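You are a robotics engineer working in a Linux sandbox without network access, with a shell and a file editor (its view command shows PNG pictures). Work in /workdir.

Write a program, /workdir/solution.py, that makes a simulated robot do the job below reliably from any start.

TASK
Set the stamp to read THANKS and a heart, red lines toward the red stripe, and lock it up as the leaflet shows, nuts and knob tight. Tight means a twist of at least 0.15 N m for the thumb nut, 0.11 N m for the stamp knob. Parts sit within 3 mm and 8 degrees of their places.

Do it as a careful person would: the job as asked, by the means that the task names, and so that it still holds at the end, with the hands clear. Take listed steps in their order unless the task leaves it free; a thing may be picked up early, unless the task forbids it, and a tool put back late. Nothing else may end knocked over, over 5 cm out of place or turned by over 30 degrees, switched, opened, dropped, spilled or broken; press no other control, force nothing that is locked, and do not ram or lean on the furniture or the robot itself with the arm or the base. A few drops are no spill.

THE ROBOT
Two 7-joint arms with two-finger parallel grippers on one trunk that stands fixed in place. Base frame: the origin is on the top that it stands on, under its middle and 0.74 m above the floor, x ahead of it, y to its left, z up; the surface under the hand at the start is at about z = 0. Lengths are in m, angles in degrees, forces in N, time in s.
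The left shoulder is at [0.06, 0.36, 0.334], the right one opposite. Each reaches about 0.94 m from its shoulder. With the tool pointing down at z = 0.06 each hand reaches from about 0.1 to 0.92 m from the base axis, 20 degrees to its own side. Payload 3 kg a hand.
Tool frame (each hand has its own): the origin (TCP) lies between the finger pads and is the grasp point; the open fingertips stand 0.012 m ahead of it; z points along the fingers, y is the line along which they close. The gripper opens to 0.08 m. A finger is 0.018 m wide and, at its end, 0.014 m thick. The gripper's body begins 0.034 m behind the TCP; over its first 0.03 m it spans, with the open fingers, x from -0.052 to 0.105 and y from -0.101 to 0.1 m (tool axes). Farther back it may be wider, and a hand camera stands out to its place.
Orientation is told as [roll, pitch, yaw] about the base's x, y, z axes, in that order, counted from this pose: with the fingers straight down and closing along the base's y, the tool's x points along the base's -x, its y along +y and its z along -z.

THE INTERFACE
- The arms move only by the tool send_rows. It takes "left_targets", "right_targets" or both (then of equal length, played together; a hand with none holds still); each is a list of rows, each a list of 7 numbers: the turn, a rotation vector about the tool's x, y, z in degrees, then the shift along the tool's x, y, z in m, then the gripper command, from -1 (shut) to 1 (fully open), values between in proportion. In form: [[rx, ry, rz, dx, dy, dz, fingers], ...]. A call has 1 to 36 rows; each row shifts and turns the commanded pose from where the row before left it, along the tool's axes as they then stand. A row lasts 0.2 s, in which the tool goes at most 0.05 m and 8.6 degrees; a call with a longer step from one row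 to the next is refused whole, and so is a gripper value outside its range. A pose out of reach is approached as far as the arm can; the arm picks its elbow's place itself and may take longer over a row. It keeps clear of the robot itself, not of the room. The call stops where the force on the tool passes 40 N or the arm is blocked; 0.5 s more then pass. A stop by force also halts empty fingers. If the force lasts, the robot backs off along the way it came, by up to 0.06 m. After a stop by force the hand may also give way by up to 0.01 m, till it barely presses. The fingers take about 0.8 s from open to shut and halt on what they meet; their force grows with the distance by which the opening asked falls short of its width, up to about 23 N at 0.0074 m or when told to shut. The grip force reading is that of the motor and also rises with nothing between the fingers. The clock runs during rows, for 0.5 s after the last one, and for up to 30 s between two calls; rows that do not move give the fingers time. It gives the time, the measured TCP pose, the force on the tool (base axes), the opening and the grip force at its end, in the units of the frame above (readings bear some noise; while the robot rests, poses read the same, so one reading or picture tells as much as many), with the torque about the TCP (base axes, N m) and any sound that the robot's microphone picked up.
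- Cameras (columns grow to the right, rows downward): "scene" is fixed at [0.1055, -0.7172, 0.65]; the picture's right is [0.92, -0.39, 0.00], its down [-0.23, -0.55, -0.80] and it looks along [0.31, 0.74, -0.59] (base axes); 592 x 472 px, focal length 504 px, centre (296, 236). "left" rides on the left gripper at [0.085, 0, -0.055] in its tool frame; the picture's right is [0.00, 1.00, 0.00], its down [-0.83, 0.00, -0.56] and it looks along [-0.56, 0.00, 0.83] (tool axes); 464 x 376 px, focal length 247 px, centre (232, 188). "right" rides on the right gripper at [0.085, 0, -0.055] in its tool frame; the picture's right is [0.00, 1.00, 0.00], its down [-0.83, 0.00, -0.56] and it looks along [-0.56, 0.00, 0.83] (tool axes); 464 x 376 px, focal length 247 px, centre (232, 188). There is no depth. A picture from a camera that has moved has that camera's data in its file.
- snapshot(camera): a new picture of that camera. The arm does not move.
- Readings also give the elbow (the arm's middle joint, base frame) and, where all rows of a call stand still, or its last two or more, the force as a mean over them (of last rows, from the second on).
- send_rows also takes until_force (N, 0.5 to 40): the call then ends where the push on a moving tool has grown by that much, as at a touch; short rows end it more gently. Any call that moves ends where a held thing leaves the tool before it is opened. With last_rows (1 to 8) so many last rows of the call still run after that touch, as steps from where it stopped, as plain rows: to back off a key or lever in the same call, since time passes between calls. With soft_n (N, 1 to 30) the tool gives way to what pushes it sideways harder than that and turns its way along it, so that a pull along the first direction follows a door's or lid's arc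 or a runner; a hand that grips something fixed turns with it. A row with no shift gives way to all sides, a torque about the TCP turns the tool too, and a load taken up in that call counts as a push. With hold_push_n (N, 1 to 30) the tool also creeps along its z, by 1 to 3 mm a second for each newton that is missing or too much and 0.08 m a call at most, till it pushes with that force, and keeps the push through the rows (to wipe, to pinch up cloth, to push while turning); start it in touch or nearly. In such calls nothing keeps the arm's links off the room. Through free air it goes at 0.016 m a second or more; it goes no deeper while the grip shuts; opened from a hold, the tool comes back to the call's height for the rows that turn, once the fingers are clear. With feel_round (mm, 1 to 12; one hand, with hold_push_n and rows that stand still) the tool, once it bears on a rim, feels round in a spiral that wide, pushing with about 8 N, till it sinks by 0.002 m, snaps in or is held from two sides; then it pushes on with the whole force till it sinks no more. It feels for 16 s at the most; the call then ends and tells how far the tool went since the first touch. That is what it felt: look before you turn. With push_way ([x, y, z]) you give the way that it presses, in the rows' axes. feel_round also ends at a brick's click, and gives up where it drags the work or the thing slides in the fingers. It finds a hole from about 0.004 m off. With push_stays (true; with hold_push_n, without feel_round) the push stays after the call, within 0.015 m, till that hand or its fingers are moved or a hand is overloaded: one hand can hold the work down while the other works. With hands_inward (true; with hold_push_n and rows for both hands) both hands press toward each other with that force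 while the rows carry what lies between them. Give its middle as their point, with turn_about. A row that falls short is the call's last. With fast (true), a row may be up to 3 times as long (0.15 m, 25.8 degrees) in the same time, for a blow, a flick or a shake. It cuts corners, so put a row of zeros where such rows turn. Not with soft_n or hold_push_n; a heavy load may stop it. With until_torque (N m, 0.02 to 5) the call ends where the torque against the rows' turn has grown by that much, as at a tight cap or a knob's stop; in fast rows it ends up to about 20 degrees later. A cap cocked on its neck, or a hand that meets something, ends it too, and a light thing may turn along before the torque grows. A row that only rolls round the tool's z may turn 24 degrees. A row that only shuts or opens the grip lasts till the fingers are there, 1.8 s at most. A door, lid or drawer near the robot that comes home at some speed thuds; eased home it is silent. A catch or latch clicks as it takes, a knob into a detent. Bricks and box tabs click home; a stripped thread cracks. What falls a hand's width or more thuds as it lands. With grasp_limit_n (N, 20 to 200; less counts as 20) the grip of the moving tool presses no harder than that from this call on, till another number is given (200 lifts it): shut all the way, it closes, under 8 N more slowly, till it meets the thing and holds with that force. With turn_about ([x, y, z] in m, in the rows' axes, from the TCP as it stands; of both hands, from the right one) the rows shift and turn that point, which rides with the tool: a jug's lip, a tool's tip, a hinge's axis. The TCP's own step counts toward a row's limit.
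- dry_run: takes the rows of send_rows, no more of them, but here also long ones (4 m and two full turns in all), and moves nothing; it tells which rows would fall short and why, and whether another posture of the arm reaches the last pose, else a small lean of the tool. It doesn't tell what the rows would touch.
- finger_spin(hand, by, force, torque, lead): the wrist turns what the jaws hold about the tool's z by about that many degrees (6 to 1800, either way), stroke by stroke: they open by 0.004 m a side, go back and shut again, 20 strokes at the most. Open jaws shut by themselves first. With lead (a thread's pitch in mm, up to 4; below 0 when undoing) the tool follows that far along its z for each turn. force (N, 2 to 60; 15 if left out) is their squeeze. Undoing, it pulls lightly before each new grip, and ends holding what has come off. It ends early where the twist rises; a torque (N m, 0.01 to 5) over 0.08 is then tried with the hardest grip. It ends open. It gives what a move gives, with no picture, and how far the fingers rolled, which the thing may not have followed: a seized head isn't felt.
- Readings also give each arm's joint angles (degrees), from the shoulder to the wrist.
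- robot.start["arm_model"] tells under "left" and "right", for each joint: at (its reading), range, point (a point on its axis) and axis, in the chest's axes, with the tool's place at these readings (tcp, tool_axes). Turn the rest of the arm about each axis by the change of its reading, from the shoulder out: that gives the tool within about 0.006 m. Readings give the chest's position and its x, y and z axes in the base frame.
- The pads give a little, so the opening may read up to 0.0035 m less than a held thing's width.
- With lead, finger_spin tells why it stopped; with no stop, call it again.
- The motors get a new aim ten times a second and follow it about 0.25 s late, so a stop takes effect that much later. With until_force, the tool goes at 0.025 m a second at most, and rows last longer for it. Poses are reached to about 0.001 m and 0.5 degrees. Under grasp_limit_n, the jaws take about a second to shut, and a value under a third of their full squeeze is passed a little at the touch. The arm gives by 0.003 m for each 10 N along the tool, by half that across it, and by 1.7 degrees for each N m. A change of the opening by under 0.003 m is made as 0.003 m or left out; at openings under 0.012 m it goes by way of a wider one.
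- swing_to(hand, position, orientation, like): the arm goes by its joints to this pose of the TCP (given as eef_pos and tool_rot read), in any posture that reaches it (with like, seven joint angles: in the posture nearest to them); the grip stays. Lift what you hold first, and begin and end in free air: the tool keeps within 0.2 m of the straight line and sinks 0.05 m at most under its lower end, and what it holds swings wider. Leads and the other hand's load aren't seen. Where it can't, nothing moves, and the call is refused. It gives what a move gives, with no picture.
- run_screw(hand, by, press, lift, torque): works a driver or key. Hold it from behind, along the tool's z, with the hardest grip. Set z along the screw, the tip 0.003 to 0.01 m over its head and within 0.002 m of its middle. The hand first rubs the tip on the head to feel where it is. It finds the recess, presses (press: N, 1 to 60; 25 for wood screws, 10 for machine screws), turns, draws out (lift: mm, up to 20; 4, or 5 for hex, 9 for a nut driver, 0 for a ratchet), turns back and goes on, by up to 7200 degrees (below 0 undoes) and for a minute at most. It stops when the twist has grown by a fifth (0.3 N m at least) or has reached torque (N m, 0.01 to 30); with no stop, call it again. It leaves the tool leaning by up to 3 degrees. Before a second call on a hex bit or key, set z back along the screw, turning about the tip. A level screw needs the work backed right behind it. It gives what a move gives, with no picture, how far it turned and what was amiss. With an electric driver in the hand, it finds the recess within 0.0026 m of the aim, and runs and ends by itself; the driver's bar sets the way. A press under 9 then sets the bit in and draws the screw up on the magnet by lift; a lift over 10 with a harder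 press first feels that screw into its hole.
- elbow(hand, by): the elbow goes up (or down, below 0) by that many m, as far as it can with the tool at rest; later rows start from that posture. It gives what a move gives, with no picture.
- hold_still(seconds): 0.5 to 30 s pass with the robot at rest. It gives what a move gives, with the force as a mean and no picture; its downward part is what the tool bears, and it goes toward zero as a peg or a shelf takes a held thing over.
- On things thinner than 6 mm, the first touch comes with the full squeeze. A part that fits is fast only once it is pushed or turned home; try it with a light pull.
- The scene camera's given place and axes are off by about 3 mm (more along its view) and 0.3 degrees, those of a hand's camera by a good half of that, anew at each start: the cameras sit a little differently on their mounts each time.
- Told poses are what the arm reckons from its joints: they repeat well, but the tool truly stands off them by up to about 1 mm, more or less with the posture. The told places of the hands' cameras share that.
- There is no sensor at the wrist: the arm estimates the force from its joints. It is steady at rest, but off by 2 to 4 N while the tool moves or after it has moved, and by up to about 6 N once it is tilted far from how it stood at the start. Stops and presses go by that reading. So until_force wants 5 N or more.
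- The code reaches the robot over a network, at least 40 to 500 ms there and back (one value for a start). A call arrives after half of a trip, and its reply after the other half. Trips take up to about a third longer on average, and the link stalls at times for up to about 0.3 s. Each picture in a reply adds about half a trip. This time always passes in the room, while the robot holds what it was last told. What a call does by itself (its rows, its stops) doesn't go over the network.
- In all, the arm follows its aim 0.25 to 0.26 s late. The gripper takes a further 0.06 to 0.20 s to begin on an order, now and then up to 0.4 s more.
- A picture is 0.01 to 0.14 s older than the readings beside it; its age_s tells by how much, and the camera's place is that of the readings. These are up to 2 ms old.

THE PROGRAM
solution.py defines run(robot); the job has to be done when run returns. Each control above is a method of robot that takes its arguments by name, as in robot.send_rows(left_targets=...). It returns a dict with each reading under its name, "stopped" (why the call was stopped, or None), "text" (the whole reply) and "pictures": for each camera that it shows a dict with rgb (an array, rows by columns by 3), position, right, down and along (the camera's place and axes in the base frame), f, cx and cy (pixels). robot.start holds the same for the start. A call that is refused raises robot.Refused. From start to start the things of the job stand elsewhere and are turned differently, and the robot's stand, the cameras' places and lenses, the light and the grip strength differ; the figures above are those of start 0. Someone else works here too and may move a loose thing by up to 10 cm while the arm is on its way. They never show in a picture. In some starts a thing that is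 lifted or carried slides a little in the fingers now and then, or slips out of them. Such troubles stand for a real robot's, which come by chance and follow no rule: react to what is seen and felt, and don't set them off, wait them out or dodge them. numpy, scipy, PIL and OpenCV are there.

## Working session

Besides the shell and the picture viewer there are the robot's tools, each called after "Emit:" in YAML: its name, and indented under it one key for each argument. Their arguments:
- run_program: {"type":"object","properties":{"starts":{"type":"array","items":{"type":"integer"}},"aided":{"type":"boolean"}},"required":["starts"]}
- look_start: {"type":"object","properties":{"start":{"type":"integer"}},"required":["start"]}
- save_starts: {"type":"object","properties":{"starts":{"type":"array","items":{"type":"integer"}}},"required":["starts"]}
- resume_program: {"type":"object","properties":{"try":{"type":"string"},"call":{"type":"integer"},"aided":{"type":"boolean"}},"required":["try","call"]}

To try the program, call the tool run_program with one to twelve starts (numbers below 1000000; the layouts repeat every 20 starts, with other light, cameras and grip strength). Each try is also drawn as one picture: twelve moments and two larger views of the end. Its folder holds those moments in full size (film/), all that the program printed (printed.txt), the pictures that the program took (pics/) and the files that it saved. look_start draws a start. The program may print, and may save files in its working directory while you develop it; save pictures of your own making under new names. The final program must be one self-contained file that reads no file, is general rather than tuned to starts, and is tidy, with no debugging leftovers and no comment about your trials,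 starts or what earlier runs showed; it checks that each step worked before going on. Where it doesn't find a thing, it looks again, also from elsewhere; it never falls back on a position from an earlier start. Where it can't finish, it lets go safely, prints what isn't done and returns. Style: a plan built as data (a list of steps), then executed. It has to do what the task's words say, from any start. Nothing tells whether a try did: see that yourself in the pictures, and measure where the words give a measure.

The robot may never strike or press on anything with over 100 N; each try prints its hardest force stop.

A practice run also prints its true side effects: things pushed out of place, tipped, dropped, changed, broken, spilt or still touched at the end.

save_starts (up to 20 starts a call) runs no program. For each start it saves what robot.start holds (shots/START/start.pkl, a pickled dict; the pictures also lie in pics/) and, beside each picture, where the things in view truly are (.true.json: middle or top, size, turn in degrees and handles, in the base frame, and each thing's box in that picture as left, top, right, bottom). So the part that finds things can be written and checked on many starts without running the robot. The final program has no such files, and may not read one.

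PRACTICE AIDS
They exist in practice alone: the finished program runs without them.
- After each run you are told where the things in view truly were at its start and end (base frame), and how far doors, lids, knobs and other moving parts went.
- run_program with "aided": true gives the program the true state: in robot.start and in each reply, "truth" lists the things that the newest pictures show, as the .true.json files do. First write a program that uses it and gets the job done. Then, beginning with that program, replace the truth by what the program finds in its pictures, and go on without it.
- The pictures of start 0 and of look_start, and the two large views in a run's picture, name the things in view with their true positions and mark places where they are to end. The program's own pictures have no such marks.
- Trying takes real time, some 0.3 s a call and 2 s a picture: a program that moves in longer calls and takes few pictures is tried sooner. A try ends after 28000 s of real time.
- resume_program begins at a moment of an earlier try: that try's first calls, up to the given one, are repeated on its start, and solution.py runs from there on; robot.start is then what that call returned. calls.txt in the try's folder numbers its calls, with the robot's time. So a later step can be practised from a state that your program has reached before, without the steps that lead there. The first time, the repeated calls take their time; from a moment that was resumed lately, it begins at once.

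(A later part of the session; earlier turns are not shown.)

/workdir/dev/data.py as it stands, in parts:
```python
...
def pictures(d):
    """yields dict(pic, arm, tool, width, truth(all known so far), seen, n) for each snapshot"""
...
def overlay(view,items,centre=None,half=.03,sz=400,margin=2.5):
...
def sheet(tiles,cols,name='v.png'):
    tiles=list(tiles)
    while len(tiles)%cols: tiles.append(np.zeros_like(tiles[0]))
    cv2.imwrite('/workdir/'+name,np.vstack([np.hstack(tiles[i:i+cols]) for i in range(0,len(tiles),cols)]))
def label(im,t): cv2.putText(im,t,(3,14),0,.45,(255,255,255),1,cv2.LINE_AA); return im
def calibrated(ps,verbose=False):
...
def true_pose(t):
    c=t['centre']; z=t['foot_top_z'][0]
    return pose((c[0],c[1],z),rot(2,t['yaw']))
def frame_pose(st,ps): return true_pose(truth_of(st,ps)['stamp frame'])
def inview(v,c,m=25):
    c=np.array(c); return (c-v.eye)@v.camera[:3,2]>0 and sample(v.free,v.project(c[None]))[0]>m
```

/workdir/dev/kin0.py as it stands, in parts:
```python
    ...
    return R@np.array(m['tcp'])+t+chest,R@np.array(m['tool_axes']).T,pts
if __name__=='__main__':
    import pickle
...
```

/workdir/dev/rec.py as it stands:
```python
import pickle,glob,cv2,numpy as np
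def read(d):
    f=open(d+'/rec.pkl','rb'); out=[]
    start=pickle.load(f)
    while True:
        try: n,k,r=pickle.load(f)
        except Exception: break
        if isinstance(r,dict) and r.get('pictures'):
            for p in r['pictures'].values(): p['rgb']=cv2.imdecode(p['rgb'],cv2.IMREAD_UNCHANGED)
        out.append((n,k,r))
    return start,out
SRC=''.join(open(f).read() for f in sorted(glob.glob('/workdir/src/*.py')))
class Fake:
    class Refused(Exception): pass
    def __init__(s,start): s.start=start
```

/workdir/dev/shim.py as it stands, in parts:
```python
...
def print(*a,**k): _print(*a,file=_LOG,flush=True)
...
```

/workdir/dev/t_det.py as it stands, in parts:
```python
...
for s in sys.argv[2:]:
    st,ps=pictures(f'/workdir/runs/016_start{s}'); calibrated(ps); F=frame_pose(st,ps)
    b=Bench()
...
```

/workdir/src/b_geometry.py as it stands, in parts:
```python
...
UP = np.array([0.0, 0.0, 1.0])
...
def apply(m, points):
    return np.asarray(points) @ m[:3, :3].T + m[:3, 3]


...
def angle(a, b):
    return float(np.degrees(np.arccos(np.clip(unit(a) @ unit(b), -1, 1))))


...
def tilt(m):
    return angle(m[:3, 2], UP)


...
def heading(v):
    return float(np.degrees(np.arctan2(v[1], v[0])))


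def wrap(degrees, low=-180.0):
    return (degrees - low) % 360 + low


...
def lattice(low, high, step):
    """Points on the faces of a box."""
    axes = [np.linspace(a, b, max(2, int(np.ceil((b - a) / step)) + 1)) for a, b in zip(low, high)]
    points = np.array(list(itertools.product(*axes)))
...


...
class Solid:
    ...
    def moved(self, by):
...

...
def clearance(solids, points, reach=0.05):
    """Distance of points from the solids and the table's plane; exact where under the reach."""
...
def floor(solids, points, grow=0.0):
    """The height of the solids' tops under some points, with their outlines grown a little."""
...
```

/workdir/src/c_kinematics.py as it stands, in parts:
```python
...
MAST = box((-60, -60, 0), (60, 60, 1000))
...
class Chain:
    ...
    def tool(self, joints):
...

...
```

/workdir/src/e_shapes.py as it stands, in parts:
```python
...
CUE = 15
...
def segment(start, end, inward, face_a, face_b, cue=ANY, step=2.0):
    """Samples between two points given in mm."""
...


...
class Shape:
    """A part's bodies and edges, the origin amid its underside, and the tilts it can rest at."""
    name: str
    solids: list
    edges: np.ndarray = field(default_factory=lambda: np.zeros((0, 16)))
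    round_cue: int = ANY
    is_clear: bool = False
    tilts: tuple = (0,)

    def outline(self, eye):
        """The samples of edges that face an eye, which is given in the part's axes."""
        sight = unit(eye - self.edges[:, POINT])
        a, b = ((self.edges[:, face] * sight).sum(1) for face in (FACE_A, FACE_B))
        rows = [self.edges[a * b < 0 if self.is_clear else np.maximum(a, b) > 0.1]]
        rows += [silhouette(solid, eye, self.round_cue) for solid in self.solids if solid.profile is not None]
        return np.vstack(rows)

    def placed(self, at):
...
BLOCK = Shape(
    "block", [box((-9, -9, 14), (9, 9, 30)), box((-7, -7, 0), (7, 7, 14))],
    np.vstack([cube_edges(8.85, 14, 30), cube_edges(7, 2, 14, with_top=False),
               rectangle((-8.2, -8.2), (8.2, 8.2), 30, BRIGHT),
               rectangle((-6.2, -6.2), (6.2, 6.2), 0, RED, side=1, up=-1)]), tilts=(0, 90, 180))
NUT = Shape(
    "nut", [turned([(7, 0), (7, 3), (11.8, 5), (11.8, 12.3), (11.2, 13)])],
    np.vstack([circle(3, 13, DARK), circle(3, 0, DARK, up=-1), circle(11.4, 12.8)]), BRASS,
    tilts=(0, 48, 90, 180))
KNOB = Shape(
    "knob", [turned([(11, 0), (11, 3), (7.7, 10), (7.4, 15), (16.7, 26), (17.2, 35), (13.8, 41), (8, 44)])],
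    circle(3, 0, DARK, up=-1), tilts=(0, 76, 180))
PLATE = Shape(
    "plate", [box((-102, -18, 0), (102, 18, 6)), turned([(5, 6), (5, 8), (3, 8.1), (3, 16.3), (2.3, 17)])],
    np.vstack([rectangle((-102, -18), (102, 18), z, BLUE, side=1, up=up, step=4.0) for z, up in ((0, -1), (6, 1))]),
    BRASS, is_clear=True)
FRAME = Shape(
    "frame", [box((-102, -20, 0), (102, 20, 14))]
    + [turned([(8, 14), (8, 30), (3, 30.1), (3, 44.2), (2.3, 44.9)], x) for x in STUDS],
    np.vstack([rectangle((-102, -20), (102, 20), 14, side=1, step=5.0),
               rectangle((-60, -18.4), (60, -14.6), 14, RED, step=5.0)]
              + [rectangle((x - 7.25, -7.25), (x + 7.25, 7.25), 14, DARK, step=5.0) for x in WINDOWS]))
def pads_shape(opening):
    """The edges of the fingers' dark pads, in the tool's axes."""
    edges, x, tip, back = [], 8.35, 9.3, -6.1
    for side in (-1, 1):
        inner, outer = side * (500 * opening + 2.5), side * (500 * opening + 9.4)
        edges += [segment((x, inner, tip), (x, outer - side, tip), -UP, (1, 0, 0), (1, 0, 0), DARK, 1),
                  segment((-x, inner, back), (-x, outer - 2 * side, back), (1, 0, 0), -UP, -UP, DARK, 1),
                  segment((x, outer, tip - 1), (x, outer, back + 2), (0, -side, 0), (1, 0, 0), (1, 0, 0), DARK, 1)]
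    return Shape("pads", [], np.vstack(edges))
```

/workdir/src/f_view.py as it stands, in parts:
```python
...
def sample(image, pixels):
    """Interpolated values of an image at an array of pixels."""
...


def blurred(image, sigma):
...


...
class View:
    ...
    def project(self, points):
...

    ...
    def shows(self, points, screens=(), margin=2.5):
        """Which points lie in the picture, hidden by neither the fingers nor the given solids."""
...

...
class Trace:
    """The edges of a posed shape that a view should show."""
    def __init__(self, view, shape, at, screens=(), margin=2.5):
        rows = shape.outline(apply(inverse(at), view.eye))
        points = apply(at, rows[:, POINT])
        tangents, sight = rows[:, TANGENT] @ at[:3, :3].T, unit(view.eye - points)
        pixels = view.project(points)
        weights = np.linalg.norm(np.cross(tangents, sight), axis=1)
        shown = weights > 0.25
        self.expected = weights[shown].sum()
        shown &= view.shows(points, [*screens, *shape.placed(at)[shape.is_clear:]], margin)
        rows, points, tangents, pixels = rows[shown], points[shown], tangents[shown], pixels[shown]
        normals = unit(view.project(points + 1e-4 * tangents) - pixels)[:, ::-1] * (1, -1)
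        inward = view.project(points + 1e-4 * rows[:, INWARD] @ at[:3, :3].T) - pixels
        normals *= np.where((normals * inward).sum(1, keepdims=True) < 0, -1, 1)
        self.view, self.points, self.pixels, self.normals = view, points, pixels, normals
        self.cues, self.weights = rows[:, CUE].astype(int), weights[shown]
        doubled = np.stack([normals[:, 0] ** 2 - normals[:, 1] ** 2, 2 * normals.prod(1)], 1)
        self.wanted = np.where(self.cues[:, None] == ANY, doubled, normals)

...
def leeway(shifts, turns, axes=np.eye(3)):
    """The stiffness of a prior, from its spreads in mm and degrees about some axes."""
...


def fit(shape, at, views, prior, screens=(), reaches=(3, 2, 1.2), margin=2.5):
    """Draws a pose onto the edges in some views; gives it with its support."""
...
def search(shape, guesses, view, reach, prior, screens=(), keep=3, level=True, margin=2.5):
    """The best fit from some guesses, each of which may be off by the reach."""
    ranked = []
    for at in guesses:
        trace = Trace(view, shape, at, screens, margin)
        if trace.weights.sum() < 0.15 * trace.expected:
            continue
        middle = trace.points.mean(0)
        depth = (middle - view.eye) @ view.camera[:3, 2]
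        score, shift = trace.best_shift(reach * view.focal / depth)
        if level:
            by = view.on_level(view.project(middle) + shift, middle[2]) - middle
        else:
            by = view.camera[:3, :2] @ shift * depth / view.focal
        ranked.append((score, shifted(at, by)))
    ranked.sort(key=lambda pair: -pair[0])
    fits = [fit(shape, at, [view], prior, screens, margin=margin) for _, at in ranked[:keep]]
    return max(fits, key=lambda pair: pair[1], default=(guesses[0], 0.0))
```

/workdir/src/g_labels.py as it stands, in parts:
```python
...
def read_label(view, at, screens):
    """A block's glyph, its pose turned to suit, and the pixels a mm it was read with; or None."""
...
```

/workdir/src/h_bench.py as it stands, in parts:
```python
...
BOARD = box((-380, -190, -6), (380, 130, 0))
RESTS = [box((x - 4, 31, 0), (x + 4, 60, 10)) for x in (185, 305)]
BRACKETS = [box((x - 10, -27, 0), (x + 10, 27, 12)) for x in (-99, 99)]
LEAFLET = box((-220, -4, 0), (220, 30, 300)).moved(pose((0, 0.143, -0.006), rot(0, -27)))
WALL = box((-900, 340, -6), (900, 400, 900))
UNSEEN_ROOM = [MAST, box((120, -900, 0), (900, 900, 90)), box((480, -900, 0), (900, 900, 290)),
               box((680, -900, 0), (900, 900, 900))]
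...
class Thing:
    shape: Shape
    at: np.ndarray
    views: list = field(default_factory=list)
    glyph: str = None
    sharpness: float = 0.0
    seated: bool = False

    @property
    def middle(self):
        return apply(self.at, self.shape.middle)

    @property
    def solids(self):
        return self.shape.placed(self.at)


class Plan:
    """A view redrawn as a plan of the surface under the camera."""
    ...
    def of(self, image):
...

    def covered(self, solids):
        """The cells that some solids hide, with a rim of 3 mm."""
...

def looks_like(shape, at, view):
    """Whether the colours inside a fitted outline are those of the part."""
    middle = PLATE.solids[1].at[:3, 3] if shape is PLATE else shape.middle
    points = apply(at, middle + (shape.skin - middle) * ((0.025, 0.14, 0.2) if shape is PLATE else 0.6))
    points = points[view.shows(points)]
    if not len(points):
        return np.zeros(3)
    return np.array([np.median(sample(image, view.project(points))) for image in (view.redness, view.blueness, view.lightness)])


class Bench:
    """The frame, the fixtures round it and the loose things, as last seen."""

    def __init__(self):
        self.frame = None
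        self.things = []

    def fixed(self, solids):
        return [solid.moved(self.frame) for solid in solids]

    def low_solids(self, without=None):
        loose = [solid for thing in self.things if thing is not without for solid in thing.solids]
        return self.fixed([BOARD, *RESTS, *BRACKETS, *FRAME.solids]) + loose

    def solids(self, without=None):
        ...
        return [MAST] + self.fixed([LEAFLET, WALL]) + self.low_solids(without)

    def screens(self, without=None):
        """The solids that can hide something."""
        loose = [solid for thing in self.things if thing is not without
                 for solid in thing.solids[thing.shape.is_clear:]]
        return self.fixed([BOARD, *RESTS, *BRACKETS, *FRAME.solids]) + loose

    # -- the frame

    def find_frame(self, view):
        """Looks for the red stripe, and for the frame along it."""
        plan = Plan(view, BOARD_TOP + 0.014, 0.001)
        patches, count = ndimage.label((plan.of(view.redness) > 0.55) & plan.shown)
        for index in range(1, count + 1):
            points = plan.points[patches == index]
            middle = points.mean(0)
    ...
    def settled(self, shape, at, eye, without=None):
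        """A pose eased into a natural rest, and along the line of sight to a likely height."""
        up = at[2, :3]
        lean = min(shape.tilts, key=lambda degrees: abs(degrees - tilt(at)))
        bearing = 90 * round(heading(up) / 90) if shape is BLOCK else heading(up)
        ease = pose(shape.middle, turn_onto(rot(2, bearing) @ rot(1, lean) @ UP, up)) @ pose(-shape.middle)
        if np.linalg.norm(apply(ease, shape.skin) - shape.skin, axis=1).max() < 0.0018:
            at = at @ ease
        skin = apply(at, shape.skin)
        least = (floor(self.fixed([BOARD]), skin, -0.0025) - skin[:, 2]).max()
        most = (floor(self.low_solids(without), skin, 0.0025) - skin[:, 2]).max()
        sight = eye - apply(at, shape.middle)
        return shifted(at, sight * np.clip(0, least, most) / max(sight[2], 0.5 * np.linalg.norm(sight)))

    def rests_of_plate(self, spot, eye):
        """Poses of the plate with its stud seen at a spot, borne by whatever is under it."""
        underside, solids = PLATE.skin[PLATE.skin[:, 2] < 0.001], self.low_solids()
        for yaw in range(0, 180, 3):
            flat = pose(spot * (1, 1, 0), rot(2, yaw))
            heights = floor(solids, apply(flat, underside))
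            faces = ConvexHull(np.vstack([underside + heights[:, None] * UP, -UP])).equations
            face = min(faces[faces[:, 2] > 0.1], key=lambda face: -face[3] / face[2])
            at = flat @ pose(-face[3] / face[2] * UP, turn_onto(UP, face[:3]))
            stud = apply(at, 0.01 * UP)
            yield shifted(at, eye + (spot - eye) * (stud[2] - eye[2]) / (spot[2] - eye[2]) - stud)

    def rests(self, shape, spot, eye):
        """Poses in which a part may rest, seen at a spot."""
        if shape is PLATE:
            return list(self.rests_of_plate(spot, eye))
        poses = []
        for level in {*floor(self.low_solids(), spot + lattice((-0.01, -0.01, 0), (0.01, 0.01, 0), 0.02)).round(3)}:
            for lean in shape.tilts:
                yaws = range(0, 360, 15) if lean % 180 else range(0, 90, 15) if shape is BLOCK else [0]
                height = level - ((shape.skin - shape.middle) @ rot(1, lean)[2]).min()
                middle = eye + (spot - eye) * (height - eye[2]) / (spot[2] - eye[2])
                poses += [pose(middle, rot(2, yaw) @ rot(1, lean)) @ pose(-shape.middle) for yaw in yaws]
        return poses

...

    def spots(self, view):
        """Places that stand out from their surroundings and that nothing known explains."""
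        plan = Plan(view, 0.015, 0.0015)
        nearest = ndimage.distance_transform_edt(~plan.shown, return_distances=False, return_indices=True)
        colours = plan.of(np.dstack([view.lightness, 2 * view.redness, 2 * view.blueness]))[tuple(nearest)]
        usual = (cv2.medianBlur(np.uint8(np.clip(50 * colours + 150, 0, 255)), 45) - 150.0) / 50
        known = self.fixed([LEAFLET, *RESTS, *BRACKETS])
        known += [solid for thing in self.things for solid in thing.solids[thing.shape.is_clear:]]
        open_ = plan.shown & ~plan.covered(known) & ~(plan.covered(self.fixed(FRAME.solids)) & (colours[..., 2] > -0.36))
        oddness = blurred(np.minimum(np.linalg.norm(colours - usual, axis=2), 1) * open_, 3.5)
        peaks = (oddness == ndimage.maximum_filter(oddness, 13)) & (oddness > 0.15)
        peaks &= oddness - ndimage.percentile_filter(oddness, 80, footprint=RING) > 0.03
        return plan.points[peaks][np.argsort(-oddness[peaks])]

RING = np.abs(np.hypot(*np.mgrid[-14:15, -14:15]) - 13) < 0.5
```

```bash
cd /workdir; python3 - <<'E'
p='/workdir/src/h_bench.py'; s=open(p).read()
a=s.index('def looks_like'); b=s.index('class Bench')
s=s[:a]+'''def coloured(shape, view, points):
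    """Which points have the part's colour."""
    pixels = view.project(points)
    red, blue, light = (sample(image, pixels) for image in (view.redness, view.blueness, view.lightness))
    if shape is KNOB:
        return (red > 0.24) & (blue > -0.52) & (light < -0.6)
    if shape is BLOCK:
        return (red > -0.03) & (blue > -0.56) & ((red < 0.3) | (light > -0.8))
    return (red > 0.05) & (blue < -0.56)


def looks_like(shape, at, view):
    """Whether the part's colour fills a fitted outline; of the clear plate, the stud's."""
    body = PLATE.solids[1] if shape is PLATE else max(shape.solids, key=lambda solid: solid.half.prod())
    points = apply(at @ body.at, lattice(-0.5 * body.half, 0.5 * body.half, 0.003))
    points = points[view.shows(points)]
    return len(points) > 0 and coloured(shape, view, points).mean() > 0.45


'''+s[b:]
a=s.index('    def spots')
s=s[:a]+'''    def spots(self, view):
        """Places that stand out from their surroundings and that nothing known explains."""
        plan = Plan(view, 0.015, 0.0015)
        nearest = ndimage.distance_transform_edt(~plan.shown, return_distances=False, return_indices=True)
        colours = plan.of(np.dstack([view.lightness, 2 * view.redness, 2 * view.blueness]))[tuple(nearest)]
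        usual = (cv2.medianBlur(np.uint8(np.clip(50 * colours + 150, 0, 255)), 45) - 150.0) / 50
        known = self.fixed([LEAFLET, *RESTS, *BRACKETS])
        known += [solid for thing in self.things for solid in thing.solids[thing.shape.is_clear:]]
        bare_frame = plan.covered(self.fixed(FRAME.solids)) & (colours[..., 2] > -0.36)
        unknown = plan.shown & ~plan.covered(known) & ~bare_frame
        oddness = blurred(np.minimum(np.linalg.norm(colours - usual, axis=2), 1) * unknown, 3.5)
        peaks = (oddness == ndimage.maximum_filter(oddness, 13)) & (oddness > 0.15)
        return plan.points[peaks][np.argsort(-oddness[peaks])]

    def fitted(self, shape, guesses, view, reach, without=None):
        """The best resting pose near some guesses, and its support: 0 if it can't be the part."""
        screens = self.screens(without)
        at, _ = search(shape, guesses, view, reach, leeway((5, 5, 1), (3, 3, 8)), screens)
        at = self.settled(shape, at, view.eye, without)
        at, support = fit(shape, at, [view], leeway((3, 3, 0.5), (2, 2, 5)), screens, (2, 1.2))
        is_plain = Trace(view, shape, at, screens).share > 0.5 and looks_like(shape, at, view)
        return at, support if is_plain else 0.0

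    def sought(self, shape, spot, view, without=None):
        guesses = self.rests(shape, spot, view.eye, without)
        return self.fitted(shape, guesses, view, 0.005 if shape is PLATE else 0.016, without)

    def record(self, thing, at, view):
        """Takes a new sighting together with the nearest earlier ones, unless the thing has moved."""
        shape, screens = thing.shape, self.screens(thing)
        if np.linalg.norm(apply(at, shape.skin) - apply(thing.at, shape.skin), axis=1).mean() > 0.005:
            thing.views, thing.sharpness = [], 0.0
        thing.views = sorted(thing.views, key=lambda old: np.linalg.norm(old.eye - at[:3, 3]))[:2] + [view]
        at, _ = fit(shape, at, thing.views, leeway(3, 5), screens)
        at, _ = fit(shape, self.settled(shape, at, view.eye, thing), thing.views,
                    leeway((2, 2, 0.1), (0.3, 0.3, 3)), screens, (2, 1.2))
        thing.at = at
        reading = read_label(view, at, screens) if shape is BLOCK else None
        if reading and reading[2] > 0.7 * thing.sharpness:
            thing.glyph, thing.at, thing.sharpness = reading

    def follow(self, thing, view):
        """Fits a known thing anew where a view shows its place, and forgets it if it is gone."""
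        shape = thing.shape
        share = Trace(view, shape, thing.at, self.screens(thing)).share
        if share < 0.55 or np.linalg.norm(thing.middle - view.eye) > 0.36:
            return
        at, support = self.fitted(shape, [thing.at], view, 0.004, thing)
        if support < 0.75:
            other, other_support = self.sought(shape, thing.middle, view, thing)
            if other_support > support + 0.06:
                at, support = other, other_support
        if support > shape.enough - 0.08:
            self.record(thing, at, view)
        elif share > 0.75 and angle(view.eye - thing.middle, UP) < 55:
            self.things.remove(thing)

    def notice(self, view):
        """Brings what is known up to date with a view."""
        if self.frame is None:
            self.find_frame(view)
        if self.frame is None:
            return
        for thing in [thing for thing in self.things if thing.is_loose]:
            self.follow(thing, view)
        around = np.array([(x, y, 0) for x in range(-14, 15, 2) for y in range(-14, 15, 2)]) / 1000
        for spot in self.spots(view):
            if not view.shows(spot[None] - 0.008 * UP, self.screens())[0]:
                continue
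            finds = [(shape, *self.sought(shape, spot, view)) for shape, cells in
                     ((BLOCK, 20), (NUT, 30), (KNOB, 40), (PLATE, 6))
                     if coloured(shape, view, spot + around).sum() >= cells]
            finds = [(shape, at, support) for shape, at, support in finds if support > shape.enough
                     and clearance(self.screens(), apply(at, shape.skin)).min() > -0.003]
            if finds:
                shape, at, _ = max(finds, key=lambda find: find[2])
                self.things.append(Thing(shape, at))
                self.record(self.things[-1], at, view)
'''
s=s.replace("    seated: bool = False\n","    is_loose: bool = True\n")
s=s.replace("def rests_of_plate(self, spot, eye):","def rests_of_plate(self, spot, eye, without):").replace("< 0.001], self.low_solids()","< 0.001], self.low_solids(without)")
s=s.replace("def rests(self, shape, spot, eye):","def rests(self, shape, spot, eye, without):").replace("self.rests_of_plate(spot, eye))","self.rests_of_plate(spot, eye, without))").replace("floor(self.low_solids(), spot +","floor(self.low_solids(without), spot +")
open(p,'w').write(s)
p='/workdir/src/e_shapes.py'; s=open(p).read()
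s=s.replace("    tilts: tuple = (0,)\n","    tilts: tuple = (0,)\n    enough: float = 0.66\n")
s=s.replace("tilts=(0, 90, 180))","tilts=(0, 90, 180), enough=0.5)",1)
s=s.replace("""edges, x, tip, back = [], 8.35, 9.3, -6.1""","""edges, x, rear, tip, back = [], 8.8, -7.9, 9.8, -5.6""").replace("segment((-x, inner, back), (-x, outer - 2 * side, back)","segment((rear, inner, back), (rear, outer - 2 * side, back)")
open(p,'w').write(s)
p='/workdir/src/f_view.py'; s=open(p).read()
s=s.replace("        self.expected = weights[shown].sum()\n","        expected = weights[shown].sum()\n")
s=s.replace("        self.cues, self.weights = rows[:, CUE].astype(int), weights[shown]\n","        self.cues, self.weights = rows[:, CUE].astype(int), weights[shown]\n        self.share = self.weights.sum() / max(expected, 1)\n")
s=s.replace("if trace.weights.sum() < 0.15 * trace.expected:","if trace.share < 0.15:")
open(p,'w').write(s)
E
cat > dev/t_bench.py <<'E'
from data import *
import sys,time
def report(b,K,tag,verbose=False):
    left=[t for t in K if not any(w in t['name'] for w in('board','frame','leaf','napk'))]; bad=[]; errs=[]
    for th in b.things:
        c=[t for t in left if th.shape.name in t['name']]
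        t=min(c,key=lambda t:np.linalg.norm(th.middle-t['centre']),default=None)
        if t is None or np.linalg.norm(th.middle-t['centre'])>.02: bad.append(f'FALSE {th.shape.name} {th.middle.round(3)} t{tilt(th.at):.0f}'); continue
        left.remove(t); e=(th.middle-t['centre'])*1000; dt=tilt(th.at)-t['tilt']
        g=t['name'].split()[-2].upper().replace('HEART','heart') if th.shape is BLOCK else None
        dy=wrap(heading(th.at[:3,0])-t['yaw']) if th.shape is BLOCK and not t['tilt'] else wrap(2*(heading(th.at[:3,0])-t['yaw']))/2 if th.shape is PLATE else 0
        errs.append(np.abs(e).max())
        if np.abs(e).max()>2.5 or abs(dt)>3 or abs(dy)>3 or g!=th.glyph: bad.append(f"{t['name']} e{e.round(1)} tilt {tilt(th.at):.0f}/{t['tilt']} dyaw {dy:.0f} {th.glyph}")
    print(tag,'n',len(b.things),'med err %.1f'%np.median(errs),bad,'MISSING' if left else '',[t['name'] for t in left])
if __name__=='__main__':
  for s in sys.argv[1:]:
    st,ps=pictures(glob.glob(f'/workdir/runs/016_start{s}')[0]); calibrated(ps)
    b=Bench()
    for P in ps[:12]:
        if b.frame is None: b.find_frame(P['view'])
    if b.frame is None: b.frame=frame_pose(st,ps)
    t0=time.time(); K={}
    for i,P in enumerate(ps):
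        b.notice(P['view'])
        for t in P['seen']: K[t['name']+(str(round(t['centre'][1],2)) if 'nut' in t['name'] else '')]=t
        if i in(11,len(ps)-1): report(b,list(K.values()),f'{s} {i} {time.time()-t0:.0f}s')
E
cd dev; export OMP_NUM_THREADS=1; python3 t_bench.py 29 20 34 38 39 21 > l1 2>&1 & python3 t_bench.py 25 28 37 22 24 31 > l2 2>&1; wait; cat l1 l2
```

```text
29 11 24s n 24 med err 0.9 ['heart block e[ 0.6  1.3 -0.1] tilt 90/90 dyaw 0 None', 'letter k block e[ 0.5  0.4 -0. ] tilt 90/90 dyaw 0 None', 'FALSE block [0.315 0.404 0.051] t0', 'FALSE block [0.259 0.163 0.021] t0', 'FALSE block [0.461 0.427 0.021] t0', 'FALSE block [0.477 0.177 0.021] t0', 'FALSE block [0.369 0.519 0.009] t90', 'FALSE block [0.368 0.519 0.009] t90', 'FALSE block [0.458 0.292 0.021] t0', 'FALSE block [0.454 0.501 0.015] t0', 'FALSE block [0.318 0.416 0.021] t0', 'FALSE block [0.461 0.427 0.021] t0', 'locking plate e[ 2.6 -3.6  5.6] tilt 7/0 dyaw 1 None', 'FALSE block [0.27  0.036 0.021] t0']  []
29 25 54s n 26 med err 0.9 ['heart block e[0.  1.2 0.1] tilt 90/90 dyaw 0 None', 'FALSE block [0.311 0.415 0.045] t90', 'FALSE block [0.259 0.163 0.021] t0', 'FALSE block [0.46  0.427 0.021] t0', 'FALSE block [0.477 0.175 0.021] t0', 'FALSE block [0.457 0.292 0.021] t0', 'FALSE block [0.454 0.5   0.015] t0', 'FALSE block [0.317 0.415 0.021] t0', 'FALSE block [0.46  0.427 0.021] t0', 'FALSE block [0.27  0.036 0.021] t0', 'FALSE block [0.317 0.415 0.021] t0', 'FALSE block [0.317 0.415 0.021] t0', 'FALSE block [0.317 0.415 0.021] t0', 'FALSE block [0.46  0.427 0.021] t0', 'FALSE block [0.27  0.036 0.021] t0'] MISSING ['letter k block']
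20 11 27s n 29 med err 0.5 ['FALSE block [0.322 0.368 0.021] t0', 'FALSE block [0.322 0.368 0.021] t0', 'FALSE block [0.244 0.28  0.021] t0', 'FALSE block [0.393 0.267 0.021] t0', 'FALSE block [0.293 0.149 0.021] t0', 'FALSE block [0.293 0.149 0.021] t0', 'FALSE block [0.322 0.368 0.021] t0', 'FALSE block [0.457 0.191 0.021] t0', 'FALSE block [0.409 0.353 0.021] t0', 'FALSE block [0.393 0.267 0.021] t0', 'FALSE block [0.49  0.211 0.021] t0', 'FALSE block [0.322 0.368 0.021] t0', 'FALSE block [0.322 0.368 0.021] t0', 'FALSE block [0.409 0.353 0.021] t0', 'FALSE block [0.318 0.316 0.021] t0', 'FALSE block [0.409 0.353 0.021] t0']  []
20 23 49s n 32 med err 0.8 ['letter h block e[ 2.4 -3.7 -0. ] tilt 0/0 dyaw 2 H', 'FALSE block [0.321 0.367 0.021] t0', 'FALSE block [0.321 0.367 0.021] t0', 'FALSE block [0.244 0.279 0.021] t0', 'FALSE block [0.395 0.264 0.021] t0', 'FALSE block [0.295 0.148 0.021] t0', 'FALSE block [0.295 0.148 0.021] t0', 'FALSE block [0.321 0.367 0.021] t0', 'FALSE block [0.457 0.191 0.021] t0', 'FALSE block [0.408 0.352 0.021] t0', 'FALSE block [0.395 0.264 0.021] t0', 'FALSE block [0.49  0.211 0.021] t0', 'FALSE block [0.321 0.367 0.021] t0', 'FALSE block [0.321 0.367 0.021] t0', 'FALSE block [0.408 0.352 0.021] t0', 'FALSE block [0.317 0.315 0.021] t0', 'FALSE block [0.408 0.352 0.021] t0', 'FALSE block [0.324 0.315 0.045] t90', 'FALSE block [0.321 0.367 0.021] t0', 'FALSE block [0.244 0.278 0.021] t0']  []
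34 11 27s n 27 med err 0.5 ['heart block e[ 0.3  0.6 -0. ] tilt 90/90 dyaw 0 None', 'FALSE block [0.307 0.402 0.021] t0', 'FALSE block [0.318 0.366 0.021] t0', 'FALSE block [0.343 0.091 0.021] t0', 'FALSE block [0.437 0.385 0.021] t0', 'FALSE block [0.319 0.366 0.021] t0', 'FALSE block [0.458 0.241 0.021] t0', 'FALSE block [0.421 0.476 0.009] t90', 'FALSE block [0.437 0.386 0.021] t0', 'FALSE block [0.319 0.366 0.021] t0', 'FALSE block [0.24  0.017 0.021] t0', 'FALSE block [0.339 0.071 0.05 ] t0', 'FALSE block [0.24  0.017 0.021] t0', 'FALSE block [0.277 0.054 0.021] t0', 'FALSE block [ 0.481 -0.067  0.021] t0']  []
34 23 47s n 27 med err 1.0 ['letter r block e[-1.3 -0.1 -0. ] tilt 0/0 dyaw 4 R', 'heart block e[-0.2  0.7 -0. ] tilt 90/90 dyaw 0 None', 'FALSE block [0.305 0.402 0.021] t0', 'FALSE block [0.316 0.365 0.021] t0', 'FALSE block [0.341 0.091 0.021] t0', 'FALSE block [0.437 0.385 0.021] t0', 'FALSE block [0.316 0.365 0.021] t0', 'FALSE block [0.457 0.241 0.021] t0', 'FALSE block [0.421 0.476 0.009] t90', 'FALSE block [0.437 0.386 0.021] t0', 'FALSE block [0.316 0.365 0.021] t0', 'locking plate e[ 2.4 -0.8 -2.3] tilt 6/0 dyaw -1 None', 'FALSE block [0.239 0.017 0.021] t0', 'FALSE block [0.239 0.017 0.021] t0', 'FALSE block [0.275 0.055 0.021] t0', 'FALSE block [ 0.48  -0.072  0.022] t0', 'FALSE block [0.275 0.055 0.021] t0']  []
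38 11 25s n 22 med err 0.5 ['FALSE block [0.315 0.316 0.048] t0', 'FALSE block [0.285 0.191 0.023] t0', 'FALSE block [0.427 0.277 0.021] t0', 'FALSE block [0.458 0.191 0.022] t0', 'FALSE block [0.417 0.355 0.022] t0', 'FALSE block [0.427 0.277 0.022] t0', 'FALSE block [0.323 0.356 0.022] t0', 'FALSE block [0.417 0.355 0.022] t0', 'FALSE block [0.262 0.001 0.021] t0']  []
38 23 41s n 21 med err 0.5 ['heart block e[1.6 1.1 0.2] tilt 0/0 dyaw 3 heart', 'FALSE block [0.285 0.192 0.021] t0', 'FALSE block [0.427 0.277 0.021] t0', 'FALSE block [0.458 0.191 0.021] t0', 'FALSE block [0.417 0.355 0.021] t0', 'FALSE block [0.427 0.277 0.021] t0', 'FALSE block [0.324 0.357 0.023] t0', 'FALSE block [0.417 0.354 0.021] t0', 'FALSE block [0.262 0.001 0.021] t0', 'FALSE block [0.273 0.251 0.021] t0'] MISSING ['letter s block']
39 10 31s n 26 med err 1.9 ['FALSE block [0.314 0.407 0.021] t0', 'FALSE block [0.268 0.364 0.021] t0', 'thumb nut e[ 0.2  3.5 -0.5] tilt 0/0 dyaw 0 None', 'stamp knob e[1.2 2.9 1. ] tilt 76/76 dyaw 0 None', 'letter h block e[1.4 3.2 1.1] tilt 0/0 dyaw 0 H', 'FALSE block [0.408 0.241 0.023] t0', 'FALSE block [0.202 0.154 0.022] t0', 'FALSE block [0.183 0.202 0.022] t0', 'FALSE block [0.305 0.1   0.021] t0', 'FALSE block [0.305 0.08  0.05 ] t6', 'FALSE block [0.314 0.407 0.021] t0', 'FALSE block [0.268 0.364 0.021] t0', 'FALSE block [0.419 0.253 0.053] t0', 'FALSE block [0.314 0.407 0.021] t0', 'FALSE block [ 0.256 -0.007  0.021] t0', 'FALSE block [0.403 0.031 0.021] t0']  []
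21 4 13s n 15 med err 0.6 ['FALSE block [0.329 0.404 0.015] t0', 'FALSE block [0.313 0.234 0.021] t0', 'FALSE block [0.288 0.146 0.021] t0', 'FALSE block [0.313 0.234 0.021] t0', 'FALSE block [0.408 0.192 0.021] t0', 'FALSE block [0.297 0.025 0.021] t0'] MISSING ['locking plate', 'thumb nut', 'thumb nut', 'stamp knob']
25 11 27s n 21 med err 0.7 ['FALSE block [0.436 0.23  0.022] t0', 'FALSE block [0.334 0.254 0.021] t0', 'FALSE block [0.255 0.219 0.022] t0', 'FALSE block [0.255 0.219 0.022] t0', 'FALSE block [0.333 0.255 0.021] t0', 'FALSE block [0.436 0.23  0.021] t0', 'FALSE block [0.458 0.19  0.022] t0', 'FALSE block [0.426 0.342 0.021] t0', 'locking plate e[0.2 1.2 5.1] tilt 9/0 dyaw 1 None', 'thumb nut e[-0.3  1.3  0.2] tilt 48/52 dyaw 0 None']  []
25 23 38s n 24 med err 0.9 ['FALSE block [0.436 0.23  0.022] t0', 'FALSE block [0.334 0.254 0.021] t0', 'FALSE block [0.255 0.219 0.022] t0', 'FALSE block [0.255 0.219 0.022] t0', 'stamp knob e[ 2.8 -0.8  0.9] tilt 76/74 dyaw 0 None', 'FALSE block [0.333 0.254 0.021] t0', 'FALSE block [0.436 0.23  0.021] t0', 'FALSE block [0.458 0.19  0.022] t0', 'FALSE block [0.426 0.342 0.021] t0', 'thumb nut e[ 0.4  1.3 -1.3] tilt 48/52 dyaw 0 None', 'FALSE block [0.334 0.253 0.021] t0', 'FALSE block [0.317 0.314 0.021] t0', 'FALSE block [ 0.341 -0.013  0.021] t0']  []
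28 11 25s n 22 med err 0.3 ['FALSE block [0.245 0.416 0.022] t0', 'FALSE block [0.314 0.404 0.051] t0', 'FALSE block [0.271 0.277 0.021] t0', 'FALSE block [0.253 0.193 0.022] t0', 'FALSE block [0.253 0.193 0.022] t0', 'FALSE block [0.458 0.291 0.021] t0', 'FALSE block [0.472 0.212 0.021] t0', 'FALSE block [0.458 0.291 0.021] t0', 'FALSE block [0.318 0.415 0.021] t0', 'locking plate e[-1.   1.2  2.4] tilt 0/13 dyaw 0 None']  []
28 22 41s n 24 med err 0.5 ['letter h block e[ 1. -2. -0.] tilt 0/0 dyaw -3 H', 'letter k block e[ 2.3 -4.4  0.6] tilt 0/0 dyaw -6 K', 'FALSE block [0.245 0.417 0.021] t0', 'FALSE block [0.311 0.414 0.045] t90', 'FALSE block [0.273 0.273 0.021] t0', 'FALSE block [0.254 0.192 0.021] t0', 'FALSE block [0.254 0.192 0.021] t0', 'FALSE block [0.458 0.291 0.021] t0', 'FALSE block [0.471 0.21  0.021] t0', 'FALSE block [0.457 0.291 0.021] t0', 'FALSE block [0.318 0.415 0.021] t0', 'FALSE block [0.274 0.314 0.045] t90', 'FALSE block [0.236 0.364 0.051] t180']  []
37 11 26s n 22 med err 1.0 ['FALSE block [0.285 0.378 0.021] t0', 'FALSE block [0.268 0.315 0.021] t0', 'FALSE block [0.268 0.315 0.021] t0', 'letter h block e[ 2.7  0.9 -0. ] tilt 0/0 dyaw -0 H', 'FALSE block [0.177 0.169 0.022] t0', 'FALSE block [0.384 0.283 0.021] t0', 'FALSE block [0.408 0.192 0.022] t0', 'FALSE block [0.384 0.284 0.021] t0', 'locking plate e[-0.2 -1.6  1.1] tilt 12/8 dyaw 0 None', 'stamp knob e[3.1 2.9 1. ] tilt 76/76 dyaw 0 None', 'FALSE block [ 0.252 -0.043  0.021] t0', 'FALSE block [ 0.195 -0.014  0.049] t0', 'FALSE block [ 0.314 -0.123  0.021] t0'] MISSING ['thumb nut']
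37 23 44s n 26 med err 1.3 ['FALSE block [0.285 0.378 0.021] t0', 'FALSE block [0.269 0.315 0.021] t0', 'FALSE block [0.269 0.315 0.021] t0', 'FALSE block [0.177 0.168 0.021] t0', 'FALSE block [0.384 0.283 0.021] t0', 'FALSE block [0.408 0.191 0.021] t0', 'FALSE block [0.384 0.283 0.021] t0', 'FALSE block [ 0.249 -0.043  0.021] t0', 'FALSE block [0.218 0.096 0.021] t0', 'FALSE block [0.286 0.377 0.021] t0', 'FALSE block [0.46  0.152 0.021] t0', 'FALSE block [ 0.249 -0.043  0.021] t0', 'FALSE block [ 0.249 -0.043  0.022] t0']  []
22 4 13s n 17 med err 0.6 ['FALSE block [0.331 0.318 0.021] t0', 'FALSE block [0.2   0.2   0.021] t0', 'FALSE block [0.386 0.276 0.021] t0', 'FALSE block [0.331 0.318 0.021] t0', 'FALSE block [0.269 0.266 0.021] t0', 'FALSE block [0.269 0.266 0.021] t0', 'FALSE block [0.408 0.142 0.021] t0', 'FALSE block [0.396 0.283 0.051] t0'] MISSING ['locking plate', 'thumb nut', 'thumb nut', 'stamp knob']
24 4 14s n 15 med err 0.7 ['FALSE block [0.29  0.338 0.021] t0', 'FALSE block [0.29  0.338 0.021] t0', 'FALSE block [0.223 0.208 0.043] t7', 'FALSE block [0.315 0.085 0.045] t90', 'FALSE block [0.409 0.14  0.021] t0', 'FALSE block [0.413 0.337 0.021] t0'] MISSING ['locking plate', 'thumb nut', 'thumb nut', 'stamp knob']
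31 4 13s n 15 med err 1.4 ['FALSE block [0.27  0.265 0.021] t0', 'FALSE block [0.305 0.167 0.021] t0', 'FALSE block [0.217 0.223 0.021] t0', 'FALSE block [0.305 0.167 0.021] t0', 'letter t block e[ 2.5 -0.2  0. ] tilt 0/0 dyaw 0 T', 'FALSE block [0.41  0.142 0.021] t0', 'FALSE block [0.418 0.324 0.044] t90'] MISSING ['locking plate', 'thumb nut', 'thumb nut', 'stamp knob']
```

```bash
cd /workdir; python3 - <<'E'
p='/workdir/src/h_bench.py'; s=open(p).read()
a=s.index('    def low_solids'); b=s.index('    # -- the frame')
s=s[:a]+'''    def low_solids(self, things):
        return self.fixed([BOARD, *RESTS, *BRACKETS, *FRAME.solids]) + [s for thing in things for s in thing.solids]

    def solids(self, without=None):
        if self.frame is None:
            return UNSEEN_ROOM
        others = [thing for thing in self.things if thing is not without]
        return [MAST] + self.fixed([LEAFLET, WALL]) + self.low_solids(others)

    def bearers(self, shape, without=None):
        """The solids on which a part may come to lie."""
        return self.low_solids(thing for thing in self.things if thing is not without
                               and (PLATE in (shape, thing.shape) or not thing.is_loose))

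    def screens(self, without=None):
        """The solids that can hide something."""
        return self.low_solids([]) + [solid for thing in self.things if thing is not without
                                      for solid in thing.solids[thing.shape.is_clear:]]

'''+s[b:]
s=s.replace("floor(self.low_solids(without), skin","floor(self.bearers(shape, without), skin").replace("< 0.001], self.low_solids(without)","< 0.001], self.bearers(PLATE, without)").replace("floor(self.low_solids(without), spot +","floor(self.bearers(shape, without), spot +")
s=s.replace('''        is_plain = Trace(view, shape, at, screens).share > 0.5 and looks_like(shape, at, view)
        return at, support if is_plain else 0.0''','''        core = apply(at, (shape.middle + shape.skin) / 2)
        is_real = (Trace(view, shape, at, screens).share > 0.5 and looks_like(shape, at, view)
                   and clearance(screens, core).min() > -0.001)
        return at, support if is_real else 0.0''')
s=s.replace('''            finds = [(shape, at, support) for shape, at, support in finds if support > shape.enough
                     and clearance(self.screens(), apply(at, shape.skin)).min() > -0.003]
''','''            finds = [(shape, at, support) for shape, at, support in finds if support > shape.enough]
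''')
open(p,'w').write(s)
E
cd dev; export OMP_NUM_THREADS=1; python3 t_bench.py 29 20 34 38 39 21 > l1 2>&1 & python3 t_bench.py 25 28 37 22 24 31 > l2 2>&1; wait; cat l1 l2 | cut -c1-420
```

```text
29 11 22s n 13 med err 0.9 ['heart block e[ 0.6  1.3 -0.1] tilt 90/90 dyaw 0 None', 'letter k block e[ 0.3  0.7 -0.1] tilt 90/90 dyaw 0 None', 'locking plate e[ 2.6 -3.6  5.6] tilt 7/0 dyaw 1 None']  []
29 25 42s n 12 med err 0.9 ['heart block e[0.  1.2 0.1] tilt 90/90 dyaw 0 None'] MISSING ['letter k block']
20 11 22s n 13 med err 0.5 []  []
20 23 37s n 13 med err 0.8 ['letter h block e[ 2.5 -3.4 -0. ] tilt 0/0 dyaw 1 H']  []
34 11 21s n 13 med err 0.5 ['heart block e[ 0.3  0.6 -0. ] tilt 90/90 dyaw 0 None']  []
34 23 36s n 13 med err 1.0 ['letter r block e[-1.5 -0.2 -0. ] tilt 0/0 dyaw 3 R', 'heart block e[-0.2  0.7 -0. ] tilt 90/90 dyaw 0 None', 'locking plate e[ 2.4 -0.8 -2.3] tilt 6/0 dyaw -1 None']  []
38 11 23s n 13 med err 0.5 []  []
38 23 37s n 12 med err 0.5 ['letter k block e[-0.9  4.5  0.1] tilt 0/0 dyaw -1 K'] MISSING ['letter s block']
39 10 25s n 13 med err 1.8 ['thumb nut e[ 0.2  3.5 -0.5] tilt 0/0 dyaw 0 None', 'stamp knob e[1.2 2.9 1. ] tilt 76/76 dyaw 0 None', 'letter h block e[-0.1  3.5 -0. ] tilt 0/0 dyaw -2 H', 'letter a block e[ 1.8  1.4 -0. ] tilt 0/0 dyaw -3 A']  []
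21 4 11s n 9 med err 0.6 [] MISSING ['locking plate', 'thumb nut', 'thumb nut', 'stamp knob']
25 11 25s n 13 med err 0.7 ['locking plate e[0.2 1.2 5.1] tilt 9/0 dyaw 1 None', 'thumb nut e[-0.3  1.3  0.2] tilt 48/52 dyaw 0 None']  []
25 23 35s n 13 med err 0.8 ['stamp knob e[ 2.8 -0.8  0.9] tilt 76/74 dyaw 0 None', 'thumb nut e[ 0.4  1.3 -1.3] tilt 48/52 dyaw 0 None']  []
28 11 22s n 13 med err 0.3 ['locking plate e[-1.   1.2  2.4] tilt 0/13 dyaw 0 None']  []
28 22 35s n 13 med err 0.5 ['letter h block e[ 1. -2. -0.] tilt 0/0 dyaw -4 H', 'letter k block e[ 1.7 -3.5  0.1] tilt 0/0 dyaw -6 K']  []
37 11 24s n 13 med err 1.0 ['letter h block e[ 2.7  0.9 -0. ] tilt 0/0 dyaw -0 H', 'locking plate e[-0.2 -1.6  1.1] tilt 12/8 dyaw 0 None', 'stamp knob e[3.1 2.9 1. ] tilt 76/76 dyaw 0 None', 'FALSE block [ 0.314 -0.123  0.021] t0'] MISSING ['thumb nut']
37 23 36s n 13 med err 1.3 []  []
22 4 10s n 9 med err 0.6 [] MISSING ['locking plate', 'thumb nut', 'thumb nut', 'stamp knob']
24 4 11s n 9 med err 0.7 [] MISSING ['locking plate', 'thumb nut', 'thumb nut', 'stamp knob']
31 4 10s n 9 med err 1.4 ['letter t block e[ 2.5 -0.2  0. ] tilt 0/0 dyaw 0 T'] MISSING ['locking plate', 'thumb nut', 'thumb nut', 'stamp knob']
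```

```bash
cd /workdir/dev; cat > t_err.py <<'E'
from data import *
import sys
tiles=[]
for s in (20,28,38,39,37):
    st,ps=pictures(f'/workdir/runs/016_start{s}'); calibrated(ps,True)
    for P in ps:
        v=P['view']; es=[]
        for t in P['seen']:
            if 'block' not in t['name'] or t['tilt']: continue
            c=np.array(t['centre'])
            if not inview(v,c,12) or np.linalg.norm(v.eye-c)>.36: continue
            at,su=search(BLOCK,[true_pose(t)],v,.004,leeway((5,5,.1),(.3,.3,5)))
            e=(at-true_pose(t))[:3,3]*1000; es.append(np.r_[e@v.tool[:3,:3],np.linalg.norm(e)])
            if np.linalg.norm(e)>3 and len(tiles)<12:
                tiles.append(label(overlay(v,[(BLOCK,at)],c,.03,300),f"{s} #{P['n']} el{angle(v.eye-c,UP):.0f} d{np.linalg.norm(v.eye-c):.2f} {e[:2].round(1)} {su:.2f}"))
        if es and np.max(es,0)[3]>2: print(s,P['n'],P['arm'],'age',P['pic'].get('age_s'),len(es),np.mean(es,0).round(1),np.max(es,0)[3].round(1))
sheet(tiles,4)
E
python3 t_err.py
```

```text
start20 left [[0.19, 0.03, 0.16, 0.92], [0.2, 0.03, 0.16, 0.92], [0.23, 0.06, 0.14, 0.92]]
start20 right [[-0.25, 0.64, 3.3, 0.92], [-0.27, 0.66, 3.3, 0.92], [-0.28, 0.65, 3.4, 0.91]]
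20 37 left age 0.034 6 [0.9 0.3 0.  1. ] 2.2
20 39 left age 0.018 3 [ 0.3  1.3 -0.1  1.3] 2.0
20 49 right age 0.027 1 [ 2.5 -2.3 -0.   3.4] 3.4
20 59 right age 0.037 3 [ 2.2 -2.3 -0.   3.2] 4.4
start28 left [[1.53, 0.18, -3.2, 0.92], [1.55, 0.19, -3.23, 0.91], [1.53, 0.18, -3.21, 0.91]]
start28 right [[2.59, 1.3, 0.83, 0.92], [2.56, 1.32, 0.84, 0.92], [2.56, 1.31, 0.83, 0.9]]
28 37 left age 0.09 7 [ 0.6 -0.2  0.   0.7] 2.1
28 60 right age 0.071 3 [ 3.2 -0.2  0.   3.4] 4.0
start38 left [[-2.06, 2.1, 0.14, 0.91], [-2.04, 2.12, 0.09, 0.91], [-2.05, 2.12, 0.07, 0.9]]
start38 right [[1.37, 1.56, -2.5, 0.92], [1.32, 1.58, -2.47, 0.92], [1.33, 1.57, -2.5, 0.9]]
38 58 right age 0.032 2 [-1.3  0.6 -0.   1.5] 2.3
start39 left [[-2.77, -0.02, 0.67, 0.92], [-2.74, -0.0, 0.65, 0.92], [-2.73, 0.01, 0.65, 0.91]]
start39 right [[-3.01, 3.43, -0.09, 0.92], [-3.01, 3.44, -0.07, 0.92], [-3.03, 3.44, -0.07, 0.91]]
39 26 right age 0.028 3 [-1.5  1.  -1.   2.1] 2.3
39 28 right age 0.019 2 [-2.8 -0.4 -1.9  3.5] 3.8
start37 left [[-2.19, -0.02, 1.62, 0.91], [-2.17, -0.0, 1.73, 0.91], [-2.15, 0.03, 1.82, 0.83]]
start37 right [[1.12, 0.31, -0.35, 0.91], [1.11, 0.32, -0.36, 0.91], [1.1, 0.32, -0.31, 0.91]]
37 28 right age 0.041 1 [-0.9 -2.5 -0.6  2.8] 2.8
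37 41 left age 0.042 5 [ 0.9 -0.6  0.   1.2] 2.4
37 60 right age 0.048 2 [-1.5 -2.6  0.6  3.1] 3.4
37 69 right age 0.04 4 [-0.6 -1.3  0.   1.8] 2.5
```

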